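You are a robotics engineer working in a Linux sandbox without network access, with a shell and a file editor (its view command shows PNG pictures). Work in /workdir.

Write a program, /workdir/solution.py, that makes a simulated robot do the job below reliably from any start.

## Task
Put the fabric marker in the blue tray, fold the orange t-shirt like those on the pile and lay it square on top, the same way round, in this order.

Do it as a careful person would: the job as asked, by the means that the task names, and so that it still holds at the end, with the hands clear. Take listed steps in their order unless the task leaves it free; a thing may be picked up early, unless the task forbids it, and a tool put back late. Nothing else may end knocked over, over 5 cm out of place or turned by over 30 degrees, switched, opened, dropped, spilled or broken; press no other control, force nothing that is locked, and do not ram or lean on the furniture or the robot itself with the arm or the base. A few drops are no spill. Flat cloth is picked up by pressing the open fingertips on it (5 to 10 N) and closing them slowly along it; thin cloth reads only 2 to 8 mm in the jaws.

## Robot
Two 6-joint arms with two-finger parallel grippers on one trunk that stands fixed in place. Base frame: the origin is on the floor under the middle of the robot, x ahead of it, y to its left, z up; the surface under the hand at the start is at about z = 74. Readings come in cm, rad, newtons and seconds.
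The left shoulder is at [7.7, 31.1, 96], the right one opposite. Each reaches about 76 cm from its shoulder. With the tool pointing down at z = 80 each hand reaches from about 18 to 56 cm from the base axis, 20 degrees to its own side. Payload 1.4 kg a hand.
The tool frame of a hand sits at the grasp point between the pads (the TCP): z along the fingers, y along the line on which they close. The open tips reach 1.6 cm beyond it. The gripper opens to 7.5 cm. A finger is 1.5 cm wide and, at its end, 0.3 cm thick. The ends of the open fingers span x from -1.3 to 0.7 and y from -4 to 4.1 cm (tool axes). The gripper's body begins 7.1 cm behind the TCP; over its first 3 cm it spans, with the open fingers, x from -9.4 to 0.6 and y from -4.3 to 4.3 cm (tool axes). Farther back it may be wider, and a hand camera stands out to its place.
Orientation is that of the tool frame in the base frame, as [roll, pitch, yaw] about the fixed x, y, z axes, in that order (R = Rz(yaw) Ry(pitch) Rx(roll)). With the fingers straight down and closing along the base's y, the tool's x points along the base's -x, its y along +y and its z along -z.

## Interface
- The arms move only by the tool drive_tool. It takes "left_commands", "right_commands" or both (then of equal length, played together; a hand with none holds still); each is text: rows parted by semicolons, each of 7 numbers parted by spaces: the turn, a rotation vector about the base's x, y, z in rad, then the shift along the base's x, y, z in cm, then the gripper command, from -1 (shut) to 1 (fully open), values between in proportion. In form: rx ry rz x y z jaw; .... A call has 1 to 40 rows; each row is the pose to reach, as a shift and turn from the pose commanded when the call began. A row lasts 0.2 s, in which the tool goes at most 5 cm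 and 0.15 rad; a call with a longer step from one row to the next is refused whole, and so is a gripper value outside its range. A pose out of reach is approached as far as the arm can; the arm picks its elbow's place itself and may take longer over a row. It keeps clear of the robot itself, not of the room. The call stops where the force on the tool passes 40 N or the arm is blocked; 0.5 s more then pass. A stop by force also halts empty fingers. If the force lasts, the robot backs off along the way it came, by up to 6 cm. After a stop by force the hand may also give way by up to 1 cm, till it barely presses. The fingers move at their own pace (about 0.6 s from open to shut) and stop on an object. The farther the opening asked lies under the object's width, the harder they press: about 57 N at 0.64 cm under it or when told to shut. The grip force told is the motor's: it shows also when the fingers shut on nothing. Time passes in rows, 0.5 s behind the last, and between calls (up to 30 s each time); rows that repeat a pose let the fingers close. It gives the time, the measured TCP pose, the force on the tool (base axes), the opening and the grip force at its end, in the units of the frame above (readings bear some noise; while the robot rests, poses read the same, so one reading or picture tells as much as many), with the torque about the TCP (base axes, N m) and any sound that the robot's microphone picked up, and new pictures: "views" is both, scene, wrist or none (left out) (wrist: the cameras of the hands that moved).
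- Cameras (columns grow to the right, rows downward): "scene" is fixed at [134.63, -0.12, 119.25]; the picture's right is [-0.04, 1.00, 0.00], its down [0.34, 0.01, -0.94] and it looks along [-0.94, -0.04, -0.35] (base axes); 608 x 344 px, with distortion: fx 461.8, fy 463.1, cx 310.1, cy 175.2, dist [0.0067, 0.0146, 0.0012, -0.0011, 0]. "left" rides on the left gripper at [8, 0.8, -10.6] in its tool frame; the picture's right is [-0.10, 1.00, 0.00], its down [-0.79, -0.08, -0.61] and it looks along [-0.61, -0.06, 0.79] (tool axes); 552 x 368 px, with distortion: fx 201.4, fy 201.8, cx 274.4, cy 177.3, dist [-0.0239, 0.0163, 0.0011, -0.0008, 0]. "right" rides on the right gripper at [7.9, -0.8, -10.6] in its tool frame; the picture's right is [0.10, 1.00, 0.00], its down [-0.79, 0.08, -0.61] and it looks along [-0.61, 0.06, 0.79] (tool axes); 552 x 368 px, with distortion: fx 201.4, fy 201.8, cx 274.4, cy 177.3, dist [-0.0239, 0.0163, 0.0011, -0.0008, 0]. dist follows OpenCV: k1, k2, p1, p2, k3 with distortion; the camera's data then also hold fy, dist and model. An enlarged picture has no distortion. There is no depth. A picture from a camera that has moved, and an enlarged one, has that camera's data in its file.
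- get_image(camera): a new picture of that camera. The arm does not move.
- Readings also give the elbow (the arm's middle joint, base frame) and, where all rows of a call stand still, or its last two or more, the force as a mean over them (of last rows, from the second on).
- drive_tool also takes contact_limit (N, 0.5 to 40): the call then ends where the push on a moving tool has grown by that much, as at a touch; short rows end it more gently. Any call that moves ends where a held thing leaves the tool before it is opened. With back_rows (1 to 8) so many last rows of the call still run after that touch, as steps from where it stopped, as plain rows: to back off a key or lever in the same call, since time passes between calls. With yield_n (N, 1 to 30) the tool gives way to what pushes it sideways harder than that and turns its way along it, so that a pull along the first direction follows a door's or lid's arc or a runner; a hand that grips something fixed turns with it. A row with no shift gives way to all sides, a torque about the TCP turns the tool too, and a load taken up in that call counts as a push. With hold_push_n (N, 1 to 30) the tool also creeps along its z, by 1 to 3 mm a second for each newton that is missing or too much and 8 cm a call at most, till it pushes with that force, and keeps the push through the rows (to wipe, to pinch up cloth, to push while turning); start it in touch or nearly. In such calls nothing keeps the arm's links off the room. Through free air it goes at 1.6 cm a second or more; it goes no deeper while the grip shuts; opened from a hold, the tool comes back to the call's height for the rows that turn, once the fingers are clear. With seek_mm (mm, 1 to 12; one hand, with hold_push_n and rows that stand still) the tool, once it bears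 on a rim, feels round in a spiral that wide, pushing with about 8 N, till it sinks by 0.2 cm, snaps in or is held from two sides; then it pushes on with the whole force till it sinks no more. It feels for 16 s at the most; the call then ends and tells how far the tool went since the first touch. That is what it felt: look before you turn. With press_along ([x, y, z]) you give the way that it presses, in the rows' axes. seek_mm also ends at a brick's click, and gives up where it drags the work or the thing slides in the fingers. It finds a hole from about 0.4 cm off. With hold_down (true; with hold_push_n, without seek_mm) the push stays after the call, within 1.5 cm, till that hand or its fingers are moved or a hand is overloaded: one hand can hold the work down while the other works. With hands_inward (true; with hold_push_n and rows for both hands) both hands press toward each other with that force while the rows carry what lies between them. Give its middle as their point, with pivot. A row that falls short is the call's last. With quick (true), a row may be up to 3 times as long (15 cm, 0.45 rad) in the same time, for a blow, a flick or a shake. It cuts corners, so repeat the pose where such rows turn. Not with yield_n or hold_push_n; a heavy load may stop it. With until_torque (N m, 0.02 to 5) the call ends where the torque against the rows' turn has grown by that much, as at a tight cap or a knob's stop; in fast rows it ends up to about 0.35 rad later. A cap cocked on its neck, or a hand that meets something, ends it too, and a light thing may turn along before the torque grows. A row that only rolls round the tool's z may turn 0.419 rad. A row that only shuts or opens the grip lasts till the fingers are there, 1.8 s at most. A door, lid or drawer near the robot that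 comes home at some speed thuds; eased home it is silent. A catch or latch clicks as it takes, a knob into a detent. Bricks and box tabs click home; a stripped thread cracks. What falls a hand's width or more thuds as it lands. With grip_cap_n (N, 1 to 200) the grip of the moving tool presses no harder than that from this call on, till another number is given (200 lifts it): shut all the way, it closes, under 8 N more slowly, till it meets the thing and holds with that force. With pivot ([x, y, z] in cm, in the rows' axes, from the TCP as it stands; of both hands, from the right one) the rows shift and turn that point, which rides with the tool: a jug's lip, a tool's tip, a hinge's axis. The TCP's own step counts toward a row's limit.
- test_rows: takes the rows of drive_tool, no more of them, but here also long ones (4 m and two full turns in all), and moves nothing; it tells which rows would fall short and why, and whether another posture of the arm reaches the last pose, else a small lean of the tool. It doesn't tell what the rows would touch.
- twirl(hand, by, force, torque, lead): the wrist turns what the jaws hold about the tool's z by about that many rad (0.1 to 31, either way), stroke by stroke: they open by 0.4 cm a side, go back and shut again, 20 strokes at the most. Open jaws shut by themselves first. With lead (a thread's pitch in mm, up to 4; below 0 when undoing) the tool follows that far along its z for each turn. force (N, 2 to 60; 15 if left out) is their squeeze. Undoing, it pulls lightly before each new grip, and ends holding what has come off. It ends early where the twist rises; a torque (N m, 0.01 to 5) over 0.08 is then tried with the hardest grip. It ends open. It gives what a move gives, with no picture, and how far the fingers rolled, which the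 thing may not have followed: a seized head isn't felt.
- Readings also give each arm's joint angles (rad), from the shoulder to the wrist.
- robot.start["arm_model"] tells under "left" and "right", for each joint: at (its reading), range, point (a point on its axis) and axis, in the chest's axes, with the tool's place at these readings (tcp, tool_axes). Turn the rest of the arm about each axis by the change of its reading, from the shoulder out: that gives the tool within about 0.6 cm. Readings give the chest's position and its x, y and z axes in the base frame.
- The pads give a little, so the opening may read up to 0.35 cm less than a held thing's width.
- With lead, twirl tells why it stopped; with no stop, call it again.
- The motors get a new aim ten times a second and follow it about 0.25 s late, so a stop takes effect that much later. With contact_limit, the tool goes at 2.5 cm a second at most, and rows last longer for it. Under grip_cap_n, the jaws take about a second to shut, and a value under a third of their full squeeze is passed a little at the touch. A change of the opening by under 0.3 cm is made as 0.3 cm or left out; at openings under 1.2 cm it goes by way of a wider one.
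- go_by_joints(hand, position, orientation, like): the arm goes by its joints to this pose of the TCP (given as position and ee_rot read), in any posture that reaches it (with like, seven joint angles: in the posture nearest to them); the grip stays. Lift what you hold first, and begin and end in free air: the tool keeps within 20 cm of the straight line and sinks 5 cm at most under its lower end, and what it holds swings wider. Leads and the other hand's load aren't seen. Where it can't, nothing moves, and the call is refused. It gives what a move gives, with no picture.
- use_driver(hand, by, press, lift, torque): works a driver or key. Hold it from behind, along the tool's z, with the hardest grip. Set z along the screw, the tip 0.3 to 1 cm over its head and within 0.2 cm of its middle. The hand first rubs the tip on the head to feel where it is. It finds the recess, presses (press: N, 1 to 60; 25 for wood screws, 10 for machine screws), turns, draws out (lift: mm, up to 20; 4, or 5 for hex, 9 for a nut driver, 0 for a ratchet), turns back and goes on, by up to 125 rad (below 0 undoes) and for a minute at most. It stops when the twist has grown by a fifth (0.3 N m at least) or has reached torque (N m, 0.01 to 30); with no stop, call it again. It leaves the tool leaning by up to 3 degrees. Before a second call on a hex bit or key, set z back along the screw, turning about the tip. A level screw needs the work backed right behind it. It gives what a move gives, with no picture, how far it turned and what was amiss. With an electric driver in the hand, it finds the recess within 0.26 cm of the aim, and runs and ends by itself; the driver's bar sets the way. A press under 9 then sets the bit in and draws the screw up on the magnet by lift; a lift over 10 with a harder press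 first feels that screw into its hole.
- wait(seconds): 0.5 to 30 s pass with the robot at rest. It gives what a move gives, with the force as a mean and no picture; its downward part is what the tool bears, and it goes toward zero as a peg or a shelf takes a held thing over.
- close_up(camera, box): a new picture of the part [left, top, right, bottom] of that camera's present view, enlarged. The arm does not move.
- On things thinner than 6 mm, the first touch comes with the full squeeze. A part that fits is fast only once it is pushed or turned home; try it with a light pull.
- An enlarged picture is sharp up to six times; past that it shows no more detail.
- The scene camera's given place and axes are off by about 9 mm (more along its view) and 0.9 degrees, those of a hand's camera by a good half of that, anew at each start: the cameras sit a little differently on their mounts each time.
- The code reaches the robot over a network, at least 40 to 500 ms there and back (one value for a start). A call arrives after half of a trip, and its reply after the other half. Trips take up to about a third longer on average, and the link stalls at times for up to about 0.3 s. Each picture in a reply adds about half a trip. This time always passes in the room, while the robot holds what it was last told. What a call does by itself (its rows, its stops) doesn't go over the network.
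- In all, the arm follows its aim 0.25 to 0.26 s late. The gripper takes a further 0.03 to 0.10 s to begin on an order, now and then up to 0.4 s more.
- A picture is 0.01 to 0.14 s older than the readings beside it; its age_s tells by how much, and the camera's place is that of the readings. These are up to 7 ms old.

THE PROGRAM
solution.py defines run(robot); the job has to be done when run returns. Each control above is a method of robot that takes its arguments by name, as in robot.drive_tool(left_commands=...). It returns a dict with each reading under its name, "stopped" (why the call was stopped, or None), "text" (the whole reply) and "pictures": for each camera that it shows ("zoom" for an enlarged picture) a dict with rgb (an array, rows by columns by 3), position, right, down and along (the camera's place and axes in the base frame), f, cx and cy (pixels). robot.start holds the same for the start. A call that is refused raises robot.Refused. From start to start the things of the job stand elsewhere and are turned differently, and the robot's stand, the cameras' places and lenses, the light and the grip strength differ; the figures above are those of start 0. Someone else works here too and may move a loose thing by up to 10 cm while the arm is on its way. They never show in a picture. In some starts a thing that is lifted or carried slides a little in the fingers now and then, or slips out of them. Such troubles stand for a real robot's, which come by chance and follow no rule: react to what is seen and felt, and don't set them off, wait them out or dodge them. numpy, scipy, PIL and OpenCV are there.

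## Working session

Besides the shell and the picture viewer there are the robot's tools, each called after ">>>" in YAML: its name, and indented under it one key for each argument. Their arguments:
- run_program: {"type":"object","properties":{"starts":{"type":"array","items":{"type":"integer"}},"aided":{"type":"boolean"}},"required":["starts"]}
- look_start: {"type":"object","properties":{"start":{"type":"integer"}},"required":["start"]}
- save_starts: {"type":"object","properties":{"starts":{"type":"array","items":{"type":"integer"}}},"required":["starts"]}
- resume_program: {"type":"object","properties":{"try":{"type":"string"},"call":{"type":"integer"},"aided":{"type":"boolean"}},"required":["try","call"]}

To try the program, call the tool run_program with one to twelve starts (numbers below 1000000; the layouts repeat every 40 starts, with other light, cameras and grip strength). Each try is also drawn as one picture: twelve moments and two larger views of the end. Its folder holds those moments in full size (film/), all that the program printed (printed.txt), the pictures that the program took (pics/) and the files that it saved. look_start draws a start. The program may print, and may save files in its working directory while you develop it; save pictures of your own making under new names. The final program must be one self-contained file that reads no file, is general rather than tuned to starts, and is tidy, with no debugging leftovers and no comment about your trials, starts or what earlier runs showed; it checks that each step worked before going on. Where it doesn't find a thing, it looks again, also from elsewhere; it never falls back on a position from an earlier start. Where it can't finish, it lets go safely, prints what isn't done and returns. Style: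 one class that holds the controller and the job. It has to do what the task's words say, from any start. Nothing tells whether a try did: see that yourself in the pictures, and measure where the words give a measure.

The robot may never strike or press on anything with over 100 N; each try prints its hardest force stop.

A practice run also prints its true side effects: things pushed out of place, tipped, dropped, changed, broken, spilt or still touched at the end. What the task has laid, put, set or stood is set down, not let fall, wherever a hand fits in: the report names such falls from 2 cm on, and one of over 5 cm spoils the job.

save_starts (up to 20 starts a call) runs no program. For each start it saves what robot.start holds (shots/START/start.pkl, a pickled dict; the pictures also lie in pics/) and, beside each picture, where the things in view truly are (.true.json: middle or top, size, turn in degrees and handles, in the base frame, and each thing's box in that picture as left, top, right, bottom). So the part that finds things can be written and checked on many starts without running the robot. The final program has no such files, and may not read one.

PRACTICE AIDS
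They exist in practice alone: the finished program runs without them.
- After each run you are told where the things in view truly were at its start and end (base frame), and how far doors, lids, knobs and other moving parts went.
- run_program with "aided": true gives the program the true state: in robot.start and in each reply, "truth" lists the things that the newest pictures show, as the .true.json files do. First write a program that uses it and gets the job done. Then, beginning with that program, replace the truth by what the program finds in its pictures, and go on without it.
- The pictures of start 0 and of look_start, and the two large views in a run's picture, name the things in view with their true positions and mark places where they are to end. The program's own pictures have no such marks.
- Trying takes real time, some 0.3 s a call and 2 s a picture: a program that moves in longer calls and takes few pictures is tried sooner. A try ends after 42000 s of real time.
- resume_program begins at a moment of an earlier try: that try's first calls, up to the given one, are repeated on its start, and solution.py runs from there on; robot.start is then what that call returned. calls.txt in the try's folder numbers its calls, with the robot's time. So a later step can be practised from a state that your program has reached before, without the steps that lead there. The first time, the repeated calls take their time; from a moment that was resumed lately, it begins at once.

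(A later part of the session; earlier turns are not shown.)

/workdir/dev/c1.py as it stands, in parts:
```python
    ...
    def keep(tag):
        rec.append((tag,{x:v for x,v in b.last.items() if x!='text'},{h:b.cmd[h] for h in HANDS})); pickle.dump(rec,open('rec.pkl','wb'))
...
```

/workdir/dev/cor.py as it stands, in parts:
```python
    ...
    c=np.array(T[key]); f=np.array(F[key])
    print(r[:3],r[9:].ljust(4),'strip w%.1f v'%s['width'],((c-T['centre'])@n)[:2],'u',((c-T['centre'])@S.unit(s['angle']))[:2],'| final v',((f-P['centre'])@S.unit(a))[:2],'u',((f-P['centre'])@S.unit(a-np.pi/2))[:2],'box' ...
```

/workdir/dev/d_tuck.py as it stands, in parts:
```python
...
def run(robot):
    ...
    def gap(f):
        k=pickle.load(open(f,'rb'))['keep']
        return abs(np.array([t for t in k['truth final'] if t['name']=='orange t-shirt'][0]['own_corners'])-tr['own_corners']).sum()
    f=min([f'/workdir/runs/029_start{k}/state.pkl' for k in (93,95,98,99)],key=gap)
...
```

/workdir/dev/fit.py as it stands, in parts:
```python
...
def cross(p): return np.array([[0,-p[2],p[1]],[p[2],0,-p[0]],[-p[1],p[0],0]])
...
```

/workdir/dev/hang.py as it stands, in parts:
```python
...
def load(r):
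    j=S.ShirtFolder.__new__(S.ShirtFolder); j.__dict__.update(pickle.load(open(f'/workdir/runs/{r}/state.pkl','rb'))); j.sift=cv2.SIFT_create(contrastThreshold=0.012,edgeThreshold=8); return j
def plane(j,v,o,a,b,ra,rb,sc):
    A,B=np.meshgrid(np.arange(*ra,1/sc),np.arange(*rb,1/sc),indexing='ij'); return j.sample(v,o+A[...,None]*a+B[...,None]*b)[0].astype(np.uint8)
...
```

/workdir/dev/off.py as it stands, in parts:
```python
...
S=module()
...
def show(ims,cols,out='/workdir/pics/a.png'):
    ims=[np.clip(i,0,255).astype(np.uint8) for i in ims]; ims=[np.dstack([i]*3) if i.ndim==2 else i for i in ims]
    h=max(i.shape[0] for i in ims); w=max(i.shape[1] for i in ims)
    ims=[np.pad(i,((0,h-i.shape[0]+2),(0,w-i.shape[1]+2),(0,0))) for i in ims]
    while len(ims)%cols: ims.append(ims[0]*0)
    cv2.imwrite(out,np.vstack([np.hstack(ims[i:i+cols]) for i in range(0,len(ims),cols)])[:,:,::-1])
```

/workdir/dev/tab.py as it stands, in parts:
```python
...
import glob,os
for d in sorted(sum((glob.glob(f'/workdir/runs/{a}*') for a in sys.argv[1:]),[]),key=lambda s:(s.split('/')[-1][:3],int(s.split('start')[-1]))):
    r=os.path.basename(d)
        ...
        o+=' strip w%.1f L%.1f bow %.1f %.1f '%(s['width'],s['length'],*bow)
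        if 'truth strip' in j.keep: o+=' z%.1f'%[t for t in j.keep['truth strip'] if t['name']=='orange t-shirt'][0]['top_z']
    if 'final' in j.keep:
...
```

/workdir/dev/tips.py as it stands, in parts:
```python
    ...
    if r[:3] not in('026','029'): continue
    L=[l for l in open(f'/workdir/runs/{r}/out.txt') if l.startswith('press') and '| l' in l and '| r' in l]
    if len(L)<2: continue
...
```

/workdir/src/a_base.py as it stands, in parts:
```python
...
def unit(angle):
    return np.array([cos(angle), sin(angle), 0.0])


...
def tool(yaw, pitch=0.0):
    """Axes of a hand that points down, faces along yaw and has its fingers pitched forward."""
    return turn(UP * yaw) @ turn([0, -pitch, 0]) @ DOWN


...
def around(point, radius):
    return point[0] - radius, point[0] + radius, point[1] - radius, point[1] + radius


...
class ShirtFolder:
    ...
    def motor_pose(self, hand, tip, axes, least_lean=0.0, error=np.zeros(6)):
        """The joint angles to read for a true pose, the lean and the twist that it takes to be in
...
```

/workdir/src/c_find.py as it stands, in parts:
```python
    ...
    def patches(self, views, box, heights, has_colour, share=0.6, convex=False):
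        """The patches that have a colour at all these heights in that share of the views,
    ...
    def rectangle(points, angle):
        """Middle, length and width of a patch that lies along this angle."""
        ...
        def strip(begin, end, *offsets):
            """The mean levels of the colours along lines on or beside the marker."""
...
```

>>> run_program:
  starts: [111,106,108,113,98,93,89,95]
  aided: true

```text
start 111: the program ran to its end; ended at 230 s after 112 calls; force stops 0; side effects: none; picture: runs/037_start111/film.png
truly, at the start (base frame, cm): fabric marker middle [50.2, 36.1, 74.8], turned -39.0 degrees; blue tray top [61.2, -38.5, 74.4], turned -97.0 degrees; orange t-shirt middle [42.8, 1.0, 74.2], its own corners (two of the hem, then the upper outer ends) [[18.5, 16.0, 74.2], [20.9, -17.2, 74.2], [56.0, -23.3, 74.3], [52.5, 27.0, 74.3]], the middle of its top edge [63.1, 2.5, 74.2], 100% lying open; folded orange t-shirt middle [31.6, -37.3, 79.2], turned -90.0 degrees; folded orange t-shirt middle [31.7, -37.2, 77.1], turned -89.0 degrees; folded orange t-shirt middle [32.1, -38.0, 75.0], turned -91.0 degrees
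truly, at the end (base frame, cm): fabric marker middle [59.4, -38.8, 75.2], turned -97.0 degrees; blue tray top [60.9, -38.4, 74.4], turned -97.0 degrees; orange t-shirt middle [30.6, -37.2, 81.6], its own corners (two of the hem, then the upper outer ends) [[40.3, -32.9, 81.3], [39.3, -43.4, 80.9], [37.2, -37.5, 80.8], [37.3, -42.1, 82.6]], the middle of its top edge [41.6, -36.3, 80.4], 28% lying open; folded orange t-shirt middle [31.6, -37.3, 79.2], turned -90.0 degrees; folded orange t-shirt middle [31.7, -37.2, 77.1], turned -89.0 degrees; folded orange t-shirt middle [32.1, -38.0, 75.0], turned -91.0 degrees
Done: the marker is in the tray and the t-shirt lies folded on the pile.

start 106: the program ran to its end; ended at 202 s after 112 calls; force stops 0; side effects: none; picture: runs/037_start106/film.png
truly, at the start (base frame, cm): fabric marker middle [42.2, 35.8, 74.8], turned -49.0 degrees; blue tray top [57.0, -37.2, 74.4], turned -83.0 degrees; orange t-shirt middle [42.8, 1.0, 74.2], its own corners (two of the hem, then the upper outer ends) [[18.5, 16.0, 74.2], [20.9, -17.2, 74.2], [56.0, -23.3, 74.3], [52.5, 27.0, 74.3]], the middle of its top edge [63.1, 2.5, 74.2], 100% lying open; folded orange t-shirt middle [30.5, -37.5, 79.2], turned -90.0 degrees; folded orange t-shirt middle [30.6, -37.4, 77.1], turned -89.0 degrees; folded orange t-shirt middle [31.0, -38.1, 75.0], turned -91.0 degrees; blue tray middle [57.0, -37.2, 75.5], turned -83.0 degrees
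truly, at the end (base frame, cm): fabric marker middle [56.1, -37.7, 75.2], turned -83.0 degrees; blue tray top [56.9, -37.2, 74.4], turned -83.0 degrees; orange t-shirt middle [29.7, -38.0, 81.8], its own corners (two of the hem, then the upper outer ends) [[38.2, -33.6, 81.2], [39.2, -41.5, 81.0], [34.9, -37.5, 81.6], [34.0, -44.1, 82.0]], the middle of its top edge [40.8, -37.2, 80.4], 26% lying open; folded orange t-shirt middle [30.5, -37.5, 79.2], turned -90.0 degrees; folded orange t-shirt middle [30.6, -37.4, 77.1], turned -89.0 degrees; folded orange t-shirt middle [31.0, -38.1, 75.0], turned -91.0 degrees; blue tray middle [56.9, -37.2, 75.5], turned -83.0 degrees
Done: the marker is in the tray and the t-shirt lies folded on the pile.

start 108: the program ran to its end; ended at 206 s after 112 calls; force stops 0; side effects: none; picture: runs/037_start108/film.png
truly, at the start (base frame, cm): fabric marker middle [54.1, 37.0, 74.8], turned 7.0 degrees; blue tray top [59.5, -37.8, 74.4], turned -104.0 degrees; orange t-shirt middle [42.8, 1.0, 74.2], its own corners (two of the hem, then the upper outer ends) [[18.5, 16.0, 74.2], [20.9, -17.2, 74.2], [56.0, -23.3, 74.3], [52.5, 27.0, 74.3]], the middle of its top edge [63.1, 2.5, 74.2], 100% lying open; folded orange t-shirt middle [31.4, -28.8, 79.2], turned -94.0 degrees; folded orange t-shirt middle [31.2, -29.1, 77.1], turned -93.0 degrees; folded orange t-shirt middle [31.8, -29.9, 75.0], turned -96.0 degrees; blue tray middle [59.5, -37.8, 75.5], turned -104.0 degrees
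truly, at the end (base frame, cm): fabric marker middle [58.7, -37.1, 75.2], turned 76.0 degrees; orange t-shirt middle [30.5, -28.8, 81.6], its own corners (two of the hem, then the upper outer ends) [[40.5, -23.6, 80.4], [38.8, -34.7, 80.6], [35.0, -29.2, 81.2], [34.7, -36.0, 82.3]], the middle of its top edge [42.4, -29.1, 80.4], 28% lying open; folded orange t-shirt middle [31.4, -28.8, 79.2], turned -94.0 degrees; folded orange t-shirt middle [31.2, -29.1, 77.1], turned -93.0 degrees; folded orange t-shirt middle [31.8, -29.9, 75.0], turned -96.0 degrees; blue tray middle [59.1, -37.7, 75.5], turned -104.0 degrees
Done: the marker is in the tray and the t-shirt lies folded on the pile.

start 113: the program ran to its end; ended at 197 s after 112 calls; force stops 0; side effects: none; picture: runs/037_start113/film.png
truly, at the start (base frame, cm): fabric marker middle [40.7, 40.6, 74.8], turned -45.0 degrees; blue tray top [61.5, -37.3, 74.4], turned -66.0 degrees; orange t-shirt middle [42.8, 1.0, 74.2], its own corners (two of the hem, then the upper outer ends) [[18.5, 16.0, 74.2], [20.9, -17.2, 74.2], [56.0, -23.3, 74.3], [52.5, 27.0, 74.3]], the middle of its top edge [63.1, 2.5, 74.2], 100% lying open; folded orange t-shirt middle [30.3, -30.2, 79.2], turned -86.0 degrees; folded orange t-shirt middle [30.4, -29.8, 77.1], turned -85.0 degrees; folded orange t-shirt middle [31.1, -30.5, 75.0], turned -87.0 degrees
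truly, at the end (base frame, cm): fabric marker middle [60.8, -37.5, 75.2], turned -65.0 degrees; blue tray top [61.6, -37.4, 74.4], turned -66.0 degrees; orange t-shirt middle [29.7, -30.2, 81.5], its own corners (two of the hem, then the upper outer ends) [[38.6, -22.5, 80.4], [38.9, -33.6, 81.0], [35.2, -29.0, 80.8], [34.8, -35.3, 82.5]], the middle of its top edge [41.2, -29.1, 80.4], 28% lying open; folded orange t-shirt middle [30.3, -30.2, 79.2], turned -86.0 degrees; folded orange t-shirt middle [30.4, -29.8, 77.1], turned -85.0 degrees; folded orange t-shirt middle [31.1, -30.5, 75.0], turned -87.0 degrees
Done: the marker is in the tray and the t-shirt lies folded on the pile.

start 98: the program ran to its end; ended at 201 s after 112 calls; force stops 0; side effects: none; picture: runs/037_start98/film.png
truly, at the start (base frame, cm): fabric marker middle [39.5, 29.2, 74.8], turned -51.0 degrees; blue tray top [56.6, -39.5, 74.4], turned -100.0 degrees; orange t-shirt middle [42.8, 1.0, 74.2], its own corners (two of the hem, then the upper outer ends) [[18.5, 16.0, 74.2], [20.9, -17.2, 74.2], [56.0, -23.3, 74.3], [52.5, 27.0, 74.3]], the middle of its top edge [63.1, 2.5, 74.2], 100% lying open; folded orange t-shirt middle [31.7, -35.9, 79.2], turned -85.0 degrees; folded orange t-shirt middle [31.7, -35.4, 77.1], turned -83.0 degrees; folded orange t-shirt middle [32.4, -36.1, 75.0], turned -86.0 degrees; blue tray middle [56.6, -39.5, 75.5], turned -100.0 degrees
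truly, at the end (base frame, cm): fabric marker middle [55.9, -40.0, 75.2], turned -100.0 degrees; blue tray top [56.6, -39.5, 74.4], turned -100.0 degrees; orange t-shirt middle [31.1, -36.1, 81.4], its own corners (two of the hem, then the upper outer ends) [[39.8, -27.5, 80.8], [40.2, -39.0, 80.7], [38.6, -32.8, 80.7], [36.6, -41.1, 81.8]], the middle of its top edge [42.4, -34.2, 80.4], 30% lying open; folded orange t-shirt middle [31.7, -35.9, 79.2], turned -85.0 degrees; folded orange t-shirt middle [31.7, -35.4, 77.1], turned -83.0 degrees; folded orange t-shirt middle [32.4, -36.1, 75.0], turned -86.0 degrees; blue tray middle [56.6, -39.5, 75.5], turned -100.0 degrees
Done: the marker is in the tray and the t-shirt lies folded on the pile.

start 93: the program ran to its end; ended at 207 s after 116 calls; force stops 0; side effects: none; picture: runs/037_start93/film.png
truly, at the start (base frame, cm): fabric marker middle [50.3, 35.1, 74.8], turned -2.0 degrees; blue tray top [66.0, -30.6, 74.4], turned -95.0 degrees; orange t-shirt middle [42.8, 1.0, 74.2], its own corners (two of the hem, then the upper outer ends) [[18.5, 16.0, 74.2], [20.9, -17.2, 74.2], [56.0, -23.3, 74.3], [52.5, 27.0, 74.3]], the middle of its top edge [63.1, 2.5, 74.2], 100% lying open; folded orange t-shirt middle [29.9, -31.5, 79.2], turned -89.0 degrees; folded orange t-shirt middle [30.0, -31.4, 77.1], turned -88.0 degrees; folded orange t-shirt middle [30.4, -32.1, 75.0], turned -91.0 degrees; blue tray middle [66.0, -30.6, 75.5], turned -95.0 degrees
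truly, at the end (base frame, cm): fabric marker middle [65.2, -30.6, 75.2], turned 83.0 degrees; blue tray top [65.9, -30.6, 74.4], turned -95.0 degrees; orange t-shirt middle [28.6, -30.9, 81.6], its own corners (two of the hem, then the upper outer ends) [[36.0, -26.4, 81.2], [38.0, -34.8, 81.0], [32.9, -28.7, 80.8], [34.4, -37.2, 82.1]], the middle of its top edge [40.6, -30.4, 80.4], 28% lying open; folded orange t-shirt middle [29.8, -31.5, 79.2], turned -89.0 degrees; folded orange t-shirt middle [30.0, -31.4, 77.1], turned -88.0 degrees; folded orange t-shirt middle [30.4, -32.1, 75.0], turned -91.0 degrees
Done: the marker is in the tray and the t-shirt lies folded on the pile.

start 89: the program ran to its end; ended at 194 s after 112 calls; force stops 0; side effects: none; picture: runs/037_start89/film.png
truly, at the start (base frame, cm): fabric marker middle [50.4, 38.8, 74.8], turned 4.0 degrees; blue tray top [59.5, -38.0, 74.4], turned -80.0 degrees; orange t-shirt middle [42.8, 1.0, 74.2], its own corners (two of the hem, then the upper outer ends) [[18.5, 16.0, 74.2], [20.9, -17.2, 74.2], [56.0, -23.3, 74.3], [52.5, 27.0, 74.3]], the middle of its top edge [63.1, 2.5, 74.2], 100% lying open; folded orange t-shirt middle [31.0, -32.7, 79.2], turned -87.0 degrees; folded orange t-shirt middle [31.1, -32.4, 77.1], turned -85.0 degrees; folded orange t-shirt middle [31.8, -33.1, 75.0], turned -88.0 degrees; blue tray middle [59.5, -38.0, 75.5], turned -80.0 degrees
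truly, at the end (base frame, cm): fabric marker middle [58.3, -38.2, 75.2], turned -79.0 degrees; blue tray top [59.2, -38.1, 74.4], turned -80.0 degrees; orange t-shirt middle [30.3, -33.0, 81.5], its own corners (two of the hem, then the upper outer ends) [[39.6, -25.7, 80.6], [39.5, -36.9, 80.7], [36.7, -34.3, 81.1], [35.3, -39.6, 82.5]], the middle of its top edge [41.9, -31.6, 80.4], 28% lying open; folded orange t-shirt middle [31.0, -32.7, 79.2], turned -87.0 degrees; folded orange t-shirt middle [31.1, -32.4, 77.1], turned -86.0 degrees; folded orange t-shirt middle [31.8, -33.1, 75.0], turned -88.0 degrees; blue tray middle [59.2, -38.1, 75.5], turned -80.0 degrees
Done: the marker is in the tray and the t-shirt lies folded on the pile.

start 95: the program ran to its end; ended at 237 s after 114 calls; force stops 0; side effects: none; picture: runs/037_start95/film.png
truly, at the start (base frame, cm): fabric marker middle [40.8, 28.8, 74.8], turned 2.0 degrees; blue tray top [59.4, -40.0, 74.4], turned -115.0 degrees; orange t-shirt middle [42.8, 1.0, 74.2], its own corners (two of the hem, then the upper outer ends) [[18.5, 16.0, 74.2], [20.9, -17.2, 74.2], [56.0, -23.3, 74.3], [52.5, 27.0, 74.3]], the middle of its top edge [63.1, 2.5, 74.2], 100% lying open; folded orange t-shirt middle [31.3, -31.3, 79.2], turned -85.0 degrees; folded orange t-shirt middle [31.4, -30.9, 77.1], turned -84.0 degrees; folded orange t-shirt middle [32.1, -31.6, 75.0], turned -86.0 degrees
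truly, at the end (base frame, cm): fabric marker middle [58.7, -39.5, 75.2], turned 64.0 degrees; blue tray top [59.3, -40.1, 74.4], turned -115.0 degrees; orange t-shirt middle [30.9, -31.9, 81.4], its own corners (two of the hem, then the upper outer ends) [[39.7, -24.2, 80.8], [39.9, -36.0, 81.0], [38.8, -31.7, 80.9], [37.1, -35.3, 81.7]], the middle of its top edge [41.7, -28.8, 80.4], 31% lying open; folded orange t-shirt middle [31.3, -31.4, 79.2], turned -85.0 degrees; folded orange t-shirt middle [31.4, -30.9, 77.1], turned -84.0 degrees; folded orange t-shirt middle [32.1, -31.6, 75.0], turned -86.0 degrees; blue tray middle [59.3, -40.1, 75.5], turned -115.0 degrees
Done: the marker is in the tray and the t-shirt lies folded on the pile.
```

```bash
cd /workdir/dev; export OMP_NUM_THREADS=1 OPENBLAS_NUM_THREADS=1; cat > series.py <<'E'
from hang import *
from off import show
import glob,os
np.set_printoptions(precision=1,suppress=True,linewidth=220,sign=' ',floatmode='fixed')
rows=[]
for d in sorted(sum((glob.glob(f'/workdir/runs/{a}*') for a in sys.argv[1:] if a[0]!='-'),[])):
    r=os.path.basename(d); j=load(r); k=j.keep
    print(r,open(d+'/out.txt').readline().strip())
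    T=[t for t in k['truth strip'] if t['name']=='orange t-shirt'][0]; s=k['strip']
    first=k['series'][0]; 
    def rel(T,L,R):
        n=L-R; n[2]=0; n/=np.linalg.norm(n); t=np.cross(n,S.UP); c=np.array(T['own_corners']+[T.get('top_edge_middle',T['centre'])])-(L+R)/2
        return np.c_[c@t,c@n,c[:,2]]
    print('   strip ',rel(T,np.array(T['centre'])+S.unit(s['angle']+np.pi/2),np.array(T['centre'])-S.unit(s['angle']+np.pi/2))[:4].ravel())
    for q in k['series']:
        if '-a' in sys.argv or q['name'] in('5.5','5.11','wait','6.17','7.8','7.16','8.6'): print('   %-6s'%q['name'],rel(q['T'],q['L'],q['R'])[:4].ravel())
    ims=[]
    for q in k['series']:
        if 'zoom' in q:
            z=q['zoom']['rgb']; z=cv2.resize(z,(int(z.shape[1]*200/z.shape[0]),200),interpolation=cv2.INTER_AREA); m=z.shape[1]//2; ims.append(np.pad(z,((0,0),(100,100),(0,0)))[:,m:m+200].copy())
    cv2.putText(ims[0],r[9:],(4,16),0,.5,(255,255,0),1); rows+=ims
show(rows,len(ims))
E
python3 series.py 037
```

```text
037_start106 layout 38 None
   strip  [-23.1   0.8  -0.5 -23.1  -1.4  -0.5  10.2   7.1  -0.6  11.4  -6.1  -0.2]
   5.5    [-12.7   1.9 -11.3 -12.3  -1.0 -11.3   4.2   7.1 -11.4   7.5  -5.6 -10.2]
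   5.11   [ -1.0   4.5 -19.8   0.2  -2.3 -19.8  -1.0   1.7 -14.6   2.2  -5.7 -12.7]
   wait   [ -0.9   4.5 -19.7   0.2  -2.2 -19.8  -1.0   1.7 -14.6   2.2  -5.7 -12.7]
   6.17   [ -1.9   1.0 -19.9   0.8  -3.3 -19.2  -1.3  -0.5 -14.4   2.9  -6.1 -12.1]
   7.8    [  3.8   2.9 -13.8   6.0  -3.6 -17.5   4.2   0.5 -13.7   5.3  -5.9 -11.8]
   7.16   [15.3  4.3 -2.0 17.7 -2.3 -1.8 13.4  1.5 -0.6 12.9 -5.3 -0.4]
   8.6    [16.9  4.6 -0.9 18.0 -3.2 -1.1 13.5  0.7 -0.5 12.8 -5.9 -0.1]
037_start108 layout 6 None
   strip  [-23.5   1.8  -0.5 -22.7  -1.7  -0.5  10.9   6.4  -0.6  11.3  -6.0  -0.2]
   5.5    [-13.4   1.6 -11.2 -12.3  -2.1 -11.2   5.2   6.6 -11.3   6.9  -5.7 -10.2]
   5.11   [ -2.6   5.9 -19.3  -0.6  -2.7 -19.5  -2.5   1.0 -15.9   1.9  -5.2 -13.4]
   wait   [ -2.4   5.5 -19.6  -0.7  -3.2 -19.1  -2.0   0.3 -15.9   1.6  -5.8 -13.1]
   6.17   [ -1.5   2.9 -19.8  -0.8  -3.1 -18.9  -2.8  -0.3 -15.6   2.2  -5.7 -13.1]
   7.8    [  4.6   5.4 -18.0   5.2  -4.8 -16.9   2.1   0.3 -13.7   5.3  -6.1 -12.5]
   7.16   [17.0  6.2 -2.8 16.4 -4.7 -1.8 12.3  0.4 -1.5 12.8 -6.3  0.1]
   8.6    [18.0  6.2 -1.7 17.2 -4.9 -1.6 12.9  0.2 -0.9 13.1 -6.5 -0.0]
037_start111 layout 20 None
   strip  [-23.1   1.7  -0.5 -22.8  -2.5  -0.5  10.6   6.6  -0.6  11.3  -6.8  -0.3]
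   5.5    [-13.3   3.2 -10.8 -13.4  -1.0 -10.8   4.8   7.2 -10.9   7.3  -6.0 -10.0]
   5.11   [ -1.4   6.3 -19.1  -1.2  -3.5 -19.9  -1.9   0.7 -15.8   2.3  -5.6 -13.8]
   wait   [ -1.1   6.4 -19.1  -1.0  -3.4 -20.0  -1.8   0.8 -15.9   2.3  -5.6 -13.9]
   6.17   [ -1.4   2.2 -19.7  -0.5  -5.5 -19.3  -2.3  -1.1 -15.5   2.5  -6.3 -13.9]
   7.8    [  4.4   4.2 -14.3   5.2  -5.5 -17.0   3.6   0.1 -13.9   6.6  -4.9 -13.8]
   7.16   [16.6  5.4 -1.7 16.6 -5.2 -1.6 14.1  0.6 -1.2 14.9 -4.0  0.5]
   8.6    [17.7  4.9 -0.7 16.8 -5.6 -1.0 14.6  0.4 -1.2 14.7 -4.3  0.6]
037_start113 layout 24 None
   strip  [-23.4   2.6  -0.6 -22.8  -1.9  -0.6  10.7   6.5  -0.7  11.2  -4.8  -0.2]
   5.5    [-12.7   3.5 -11.1 -12.0  -1.2 -11.1   4.8   6.6 -11.2   6.7  -4.5 -10.0]
   5.11   [ -1.2   6.4 -19.0  -0.4  -2.3 -19.0  -1.1   0.7 -15.4   2.1  -4.9 -12.8]
   wait   [ -0.9   6.4 -19.1  -0.7  -2.3 -19.1  -1.4   0.7 -15.5   2.0  -4.8 -12.9]
   6.17   [ -0.8   3.6 -19.8  -0.1  -3.9 -18.7  -1.0  -0.4 -15.4   2.7  -5.8 -12.7]
   7.8    [  3.5   5.7 -18.3   4.6  -3.5 -16.3   2.0   0.4 -13.5   5.6  -5.0 -12.0]
   7.16   [16.6  6.8 -3.5 16.8 -3.9 -1.6 13.3  1.0 -1.5 12.8 -5.3  0.3]
   8.6    [17.9  6.8 -1.6 17.2 -4.3 -1.0 14.0  0.7 -1.3 12.8 -5.6  0.4]
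037_start89 layout 11 None
   strip  [-23.0   3.4  -0.5 -23.1  -2.8  -0.5   9.7   7.6  -0.6  11.7  -6.2  -0.2]
   5.5    [-13.4   4.6 -10.8 -12.8  -2.3 -10.8   3.9   8.6 -10.9   7.1  -4.6 -10.1]
   5.11   [ -0.6   8.1 -19.3  -0.2  -2.4 -19.6  -2.4   1.0 -15.6   2.4  -5.1 -12.8]
   wait   [ -0.6   8.1 -19.3  -0.2  -2.2 -19.6  -2.7   1.1 -15.5   2.1  -5.0 -12.9]
   6.17   [ -0.8   4.4 -19.5  -0.3  -3.5 -19.1  -2.4  -0.6 -15.4   2.5  -5.5 -12.4]
   7.8    [  4.0   6.8 -18.2   4.7  -3.5 -17.8   2.5  -0.5 -14.6   4.9  -5.4 -12.1]
   7.16   [16.3  6.7 -3.1 15.8 -3.6 -2.1 12.8 -1.2 -1.0 11.9 -6.2  0.5]
   8.6    [17.5  7.1 -1.5 16.5 -3.9 -1.5 13.9 -1.2 -1.1 12.1 -6.3  0.3]
037_start93 layout 30 None
   strip  [-23.3   0.8  -0.5 -22.7  -1.3  -0.5  10.8   6.9  -0.6  11.3  -6.5  -0.2]
   5.5    [-11.9   1.4 -12.1 -10.4  -1.3 -12.1   5.5   5.9 -12.2   6.2  -7.1 -10.2]
   5.11   [ -1.3   5.8 -20.2   0.6  -2.9 -18.8  -0.9   1.8 -14.3   3.9  -5.8 -14.2]
   wait   [ -1.4   5.8 -20.3   0.4  -2.8 -18.8  -1.2   1.9 -14.3   3.7  -5.7 -14.3]
   6.17   [ -1.5   4.5 -19.7   0.7  -2.7 -18.9  -1.4   2.3 -14.5   4.6  -4.2 -13.6]
   7.8    [  3.6   5.9 -13.9   5.9  -2.8 -15.4   3.3   2.9 -13.2   7.5  -4.9 -12.4]
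   7.16   [14.9  6.4 -1.8 17.5 -2.4 -1.7 13.0  3.6 -1.1 14.7 -4.9  0.1]
   8.6    [16.6  5.4 -1.0 18.4 -2.9 -1.1 13.4  3.2 -1.4 14.7 -5.3 -0.1]
037_start95 layout 0 None
   strip  [-23.2   3.1  -0.5 -22.1  -1.5  -0.6  12.9   3.2  -0.6  11.2  -6.9   0.7]
   5.5    [-13.1   3.9 -10.8 -12.3  -1.2 -10.9   7.9   3.9 -10.9   6.8  -6.2  -9.5]
   5.11   [ -1.0   8.2 -18.9  -1.1  -3.7 -18.9  -1.5  -0.3 -17.4   1.3  -3.5 -14.7]
   wait   [ -0.8   8.2 -18.8  -1.1  -3.6 -18.9  -1.4  -0.2 -17.3   1.4  -3.5 -14.7]
   6.17   [ -1.8   4.7 -19.3  -0.8  -5.0 -18.5  -1.1  -1.3 -17.2   1.4  -4.1 -14.4]
   7.8    [  5.1   6.9 -18.0   4.7  -4.1 -16.6   5.4  -0.1 -15.9   5.5  -3.5 -13.6]
   7.16   [16.0  7.0 -2.9 15.8 -4.1 -1.8 15.1  0.1 -1.6 13.3 -3.5 -0.5]
   8.6    [17.1  7.1 -1.1 16.3 -4.7 -0.9 15.6 -0.3 -1.0 13.6 -3.8 -0.2]
037_start98 layout 26 None
   strip  [-23.6   1.5  -0.4 -22.5  -0.5  -0.7  11.6   6.8  -0.7  11.1  -3.8  -0.3]
   5.5    [-11.7   2.2 -11.9 -10.5  -1.0 -12.0   5.5   5.8 -12.0   6.1  -4.6 -10.7]
   5.11   [ -0.9   7.2 -18.5  -1.0  -2.8 -19.1  -1.0   3.3 -16.8   1.0  -4.9 -13.8]
   wait   [ -1.2   7.3 -18.6  -1.0  -2.8 -19.2  -1.0   3.3 -16.9   1.1  -4.8 -13.9]
   6.17   [ -0.5   4.9 -20.2  -0.2  -4.0 -18.8   0.0   2.1 -17.2   1.7  -5.5 -13.6]
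   7.8    [  4.7   7.7 -18.4   5.3  -3.1 -15.0   5.5   3.4 -15.9   6.2  -4.5 -13.2]
   7.16   [17.5  8.6 -2.7 17.7 -2.3 -1.7 15.8  3.8 -1.7 14.2 -4.4 -0.2]
   8.6    [18.7  8.0 -1.4 18.1 -3.6 -1.5 17.0  2.8 -1.4 14.2 -5.3 -0.5]
```

View /workdir/pics/a.png

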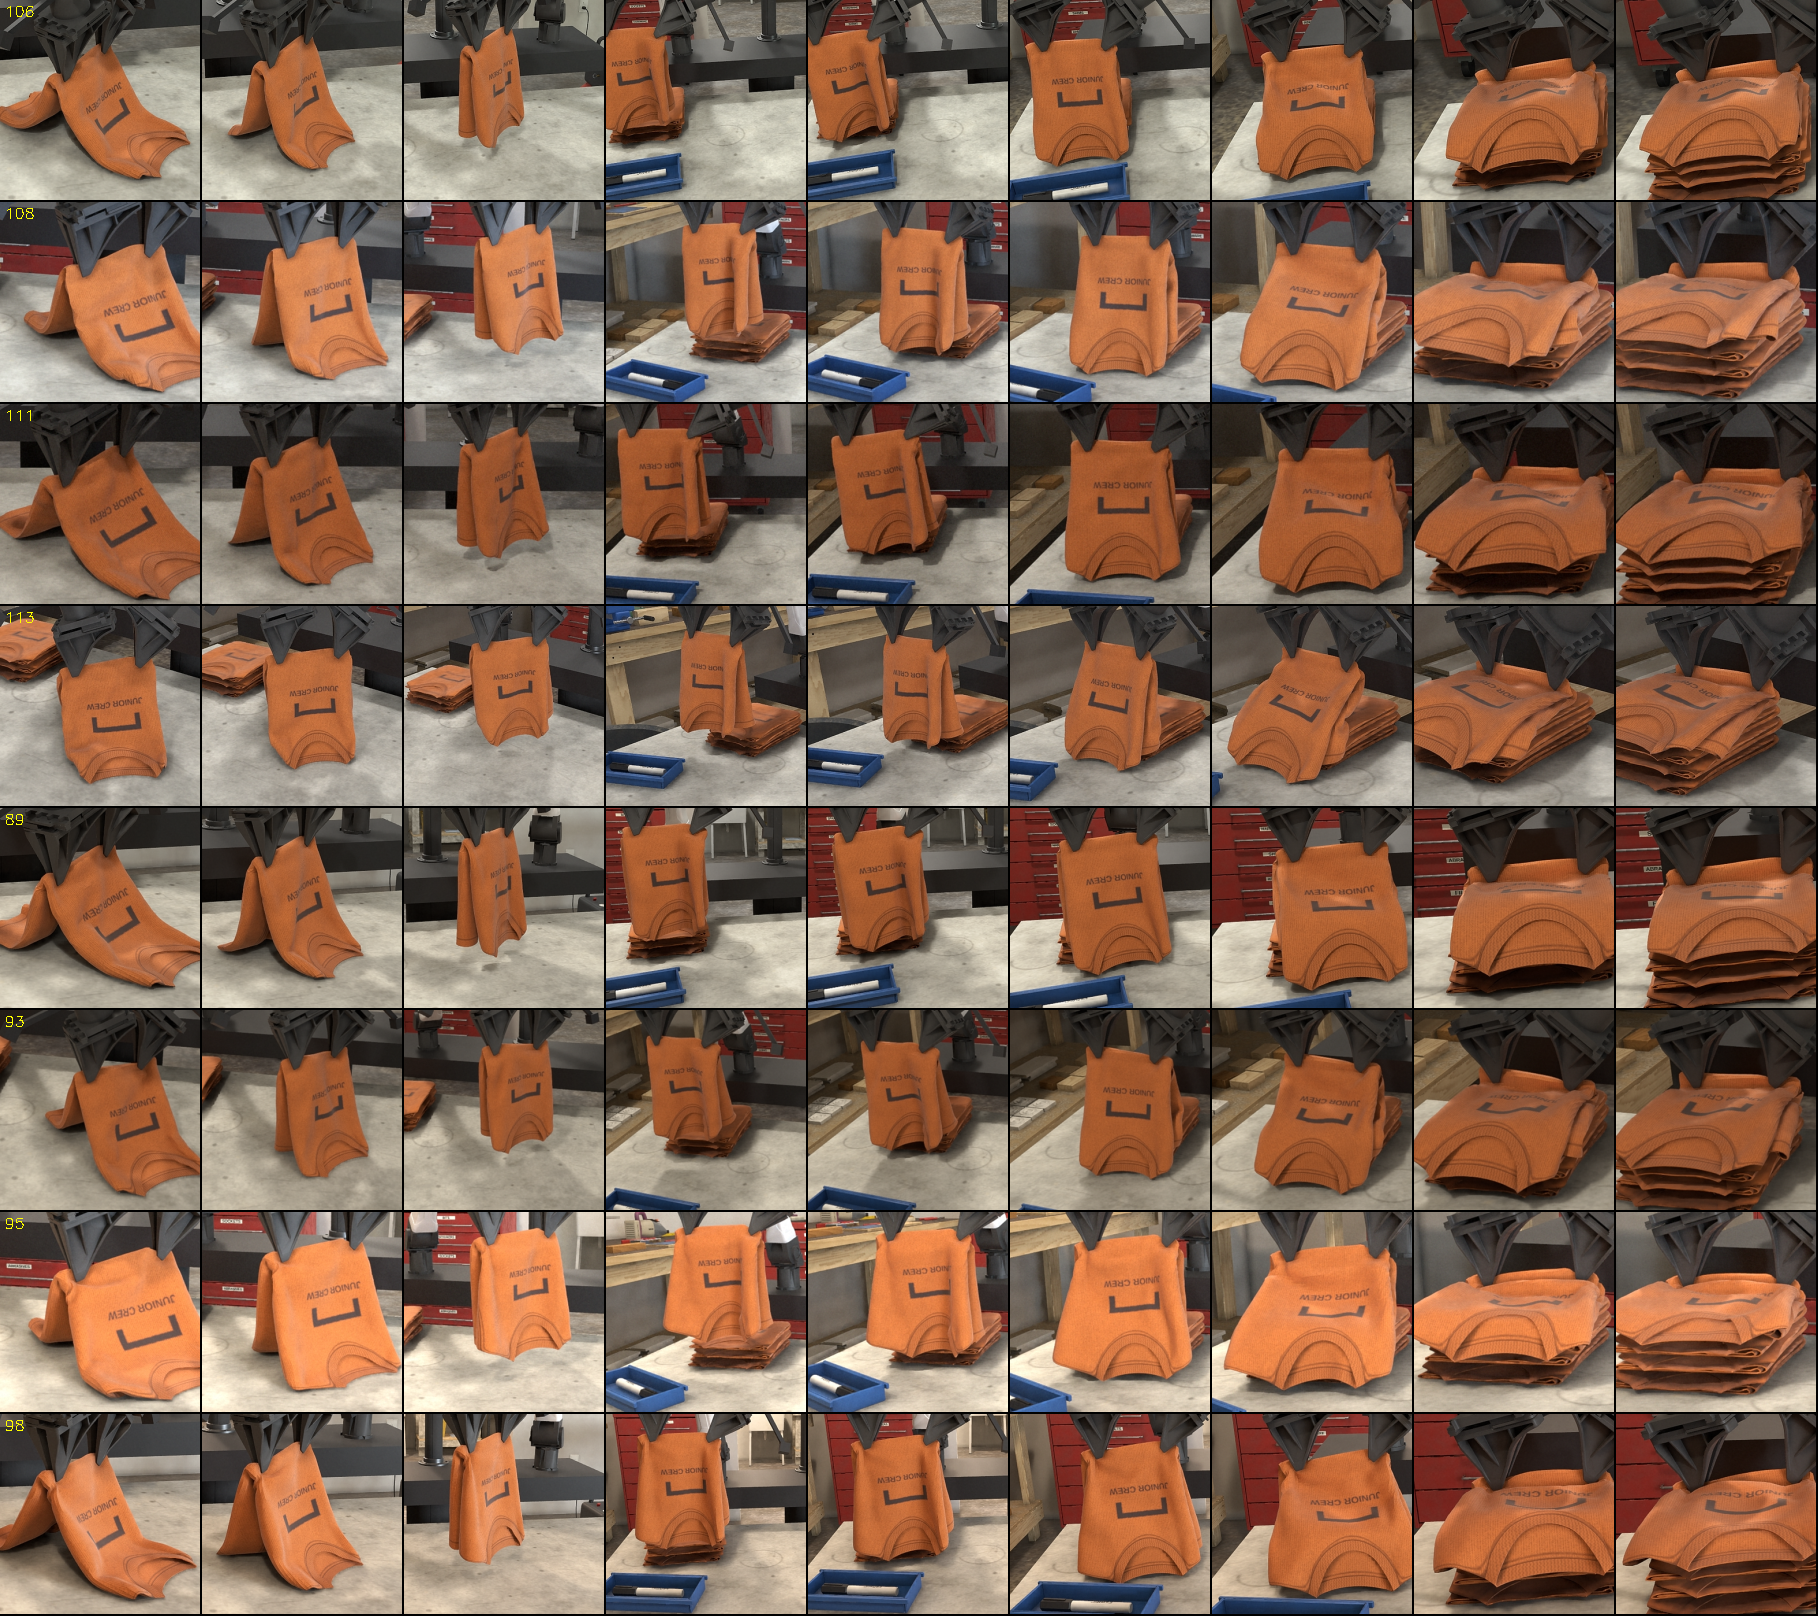

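```bash
cd /workdir/dev; export OMP_NUM_THREADS=1 OPENBLAS_NUM_THREADS=1; cat > lean.py <<'E'
from hang import *
import glob,os
np.set_printoptions(precision=2,suppress=True,linewidth=220,sign=' ',floatmode='fixed')
for d in sorted(glob.glob('/workdir/runs/037*')):
    r=os.path.basename(d); j=load(r); p=j.pile; o=[]
    for q in j.keep['series']:
        if q['name'] in('5.11','6.17','7.4','7.8','7.11','7.16','8.6'):
            a=j.keep['strip']['angle'] if q['name'][0]=='5' else p['angle']
            o.append([j.motor_pose('left',q['L'],S.tool(a-np.pi/2,.7))[1],j.motor_pose('right',q['R'],S.tool(a+np.pi/2-.2,.3))[1],np.linalg.norm(q['L']-q['R']),q['L'][2]-q['R'][2],j.motor_pose('right',q['R'],S.tool(a+np.pi/2-.2,.3))[2]])
    o=np.array(o); print(r[9:].ljust(4),p['middle'][:2].round(),'leanL',o[:,0],'gap',o[:,2].round(1),'twistR',o[:,4])
E
python3 lean.py; cat tops.py | head -30
```

```text
106  [ 30.00 -38.00] leanL [ 0.00  0.58  0.52  0.32  0.16  0.02  0.00] gap [ 10.90  10.60  10.70  10.90  10.80  10.60  10.70] twistR [ 0.00  0.00  0.00  0.00  0.00  0.10  0.22]
108  [ 30.00 -29.00] leanL [ 0.00  0.42  0.34  0.12  0.00  0.00  0.00] gap [ 10.70  10.60  10.70  10.80  10.70  10.50  10.80] twistR [ 0.00  0.00  0.00  0.00  0.00  0.00  0.00]
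111  [ 31.00 -38.00] leanL [ 0.00  0.60  0.54  0.32  0.16  0.00  0.00] gap [ 10.80  10.60  10.90  10.70  10.60  10.70  10.70] twistR [ 0.00  0.00  0.00  0.00  0.00  0.06  0.17]
113  [ 30.00 -30.00] leanL [ 0.00  0.28  0.22  0.04  0.00  0.00  0.00] gap [ 11.30  11.40  11.20  11.20  11.20  11.00  11.10] twistR [ 0.00  0.00  0.00  0.00  0.00  0.00  0.00]
89   [ 31.00 -33.00] leanL [ 0.00  0.38  0.32  0.16  0.00  0.00  0.00] gap [ 11.10  10.80  10.70  10.60  10.60  10.60  10.90] twistR [ 0.00  0.00  0.00  0.00  0.00  0.00  0.07]
93   [ 28.00 -32.00] leanL [ 0.00  0.38  0.30  0.10  0.00  0.00  0.00] gap [ 10.80  10.70  10.80  10.80  10.80  10.70  11.00] twistR [ 0.00  0.00  0.00  0.00  0.00  0.00  0.05]
95   [ 31.00 -31.00] leanL [ 0.00  0.38  0.30  0.14  0.00  0.00  0.00] gap [ 12.40  12.30  12.30  12.20  12.20  12.30  12.20] twistR [ 0.00  0.00  0.00  0.00  0.00  0.00  0.05]
98   [ 30.00 -36.00] leanL [ 0.00  0.48  0.42  0.26  0.12  0.00  0.00] gap [ 10.70  11.00  10.90  10.90  10.90  10.50  10.80] twistR [ 0.00  0.00  0.00  0.00  0.05  0.20  0.31]
"""tops.py run-prefix : hanging view and final top view of each start, with the pile's true outline"""
from hang import *
import glob,os
ims=[]
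for d in sorted(sum((glob.glob(f'/workdir/runs/{a}*') for a in sys.argv[1:]),[]),key=lambda s:int(s.split('start')[-1])):
    r=os.path.basename(d)
    if not os.path.exists(d+'/state.pkl'): continue
    j=load(r)
    if 'final' not in j.keep: continue
    p=j.pile; t=S.unit(p['angle']); n=S.unit(p['angle']+np.pi/2); sc=9; Z=j.keep['zooms']
    a=plane(j,j.keep['shots'][6],p['middle']+t*(p['length']/2+2.3),-S.UP,n,(-28,4),(-16,16),sc)
    for y in(-9.45,9.45): cv2.line(a,(int((16+y)*sc),0),(int((16+y)*sc),400),(0,255,0),1)
    b=plane(j,j.keep['final'][0],p['middle']+S.UP*1.6+t*.5,t,n,(-16,16),(-16,16),sc); cv2.rectangle(b,(int((16-9.45)*sc),int((16-11.45)*sc)),(int((16+9.45)*sc),int((16+11.45)*sc)),(0,255,0),1)
    im=np.hstack([a,b]); cv2.putText(im,r,(4,16),0,.5,(255,255,0),1); ims.append(im)
from off import show
show(ims,3)
```

```bash
cd /workdir/dev; export OMP_NUM_THREADS=1 OPENBLAS_NUM_THREADS=1; cat > fin.py <<'E'
"""fin.py prefix...: final outline and hem corners of dev runs"""
from hang import *
from off import show
import glob,os
ims=[]
for d in sorted(sum((glob.glob(f'/workdir/runs/{a}*') for a in sys.argv[1:]),[]),key=lambda s:(open(s+'/out.txt').readline().split(' ',2)[-1],s)):
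    r=os.path.basename(d); j=load(r); k=j.keep
    if 'final' not in k: print(r,'no final'); continue
    p=j.pile; t=S.unit(p['angle']); n=S.unit(p['angle']+np.pi/2); sc=9; F=k['final']
    pts=j.patches(F[:2],S.around(p['middle'],20),[p['middle'][2]+1.2],S.is_orange,0.85)[0]; u=(pts-p['middle'])@t; v=(pts-p['middle'])@n
    e=lambda a,b:(v[(u>a)&(u<b)].min(),v[(u>a)&(u<b)].max())
    T=[x for x in k['truth final'] if x['name']=='orange t-shirt'][0]; P=max([x for x in k['truth final'] if x['name']=='folded orange t-shirt'],key=lambda t:t['centre'][2]); a=np.radians(P['yaw']+180)
    c=(np.array(T['own_corners'])-P['centre'])@S.unit(a)
    print(r[:3],r[9:].ljust(4),'py%.0f'%P['centre'][1],'w%.1f'%k['strip']['width'],'| u %.1f %.1f | near %.1f %.1f far %.1f %.1f'%(u.min(),u.max(),*e(-12,-3),*e(0,14)),'| hem %.1f %.1f slv %.1f %.1f'%tuple(c),'top %.1f'%T['top_z'],open(d+'/out.txt').readline().split(' ',2)[-1].strip().replace("'",'').replace(': ','=').replace(' ','')[:60])
    b=plane(j,F[0],p['middle']+S.UP*1.6+t*.5,t,n,(-16,16),(-14,14),sc); cv2.rectangle(b,(int((14-9.45)*sc),int((16-11.45)*sc)),(int((14+9.45)*sc),int((16+11.45)*sc)),(0,255,0),1)
    cv2.putText(b,r,(4,16),0,.5,(255,255,0),1); ims.append(b)
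show(ims,6 if len(ims)>8 else 4)
E
python3 fin.py 037; python3 - <<'E'
import pickle,cv2,numpy as np,sys
sys.path.insert(0,'/workdir/dev')
from off import show
ims=[]
for r in ('037_start111','037_start113'):
    k=pickle.load(open(f'/workdir/runs/{r}/state.pkl','rb'))['keep']
    ims+=[v['rgb'] for v in k['hang']]+[cv2.resize([q for q in k['series'] if q['name']=='6.17'][0]['zoom']['rgb'],(552,368))]
show(ims,3,'/workdir/pics/b.png')
E
```

```text
037 106  py-38 w17.0 | u -11.3 11.4 | near -8.6 8.1 far -9.1 8.7 | hem 3.9 -4.0 slv 0.0 -6.6 top 84.2 None
037 108  py-29 w17.3 | u -10.8 12.3 | near -9.0 9.1 far -9.1 10.6 | hem 5.8 -5.4 slv -0.1 -7.0 top 83.8 None
037 111  py-37 w17.2 | u -11.8 11.4 | near -8.7 8.6 far -9.2 10.4 | hem 4.4 -6.1 slv -0.2 -4.8 top 83.6 None
037 113  py-30 w17.0 | u -10.9 12.4 | near -9.2 9.1 far -9.6 10.7 | hem 7.1 -4.0 slv 0.9 -5.4 top 83.9 None
037 89   py-33 w17.5 | u -11.4 12.0 | near -9.0 8.6 far -9.1 9.7 | hem 6.5 -4.6 slv -1.9 -7.1 top 83.6 None
037 93   py-32 w17.1 | u -11.8 12.0 | near -8.3 10.1 far -8.6 10.9 | hem 5.0 -3.4 slv 2.7 -5.8 top 84.2 None
037 95   py-31 w19.0 | u -10.9 11.7 | near -10.0 8.9 far -11.6 10.7 | hem 6.4 -5.3 slv -1.0 -4.4 top 83.6 None
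037 98   py-36 w17.0 | u -11.2 12.1 | near -9.2 9.1 far -10.7 10.7 | hem 7.7 -3.8 slv 2.5 -5.6 top 84.1 None
```

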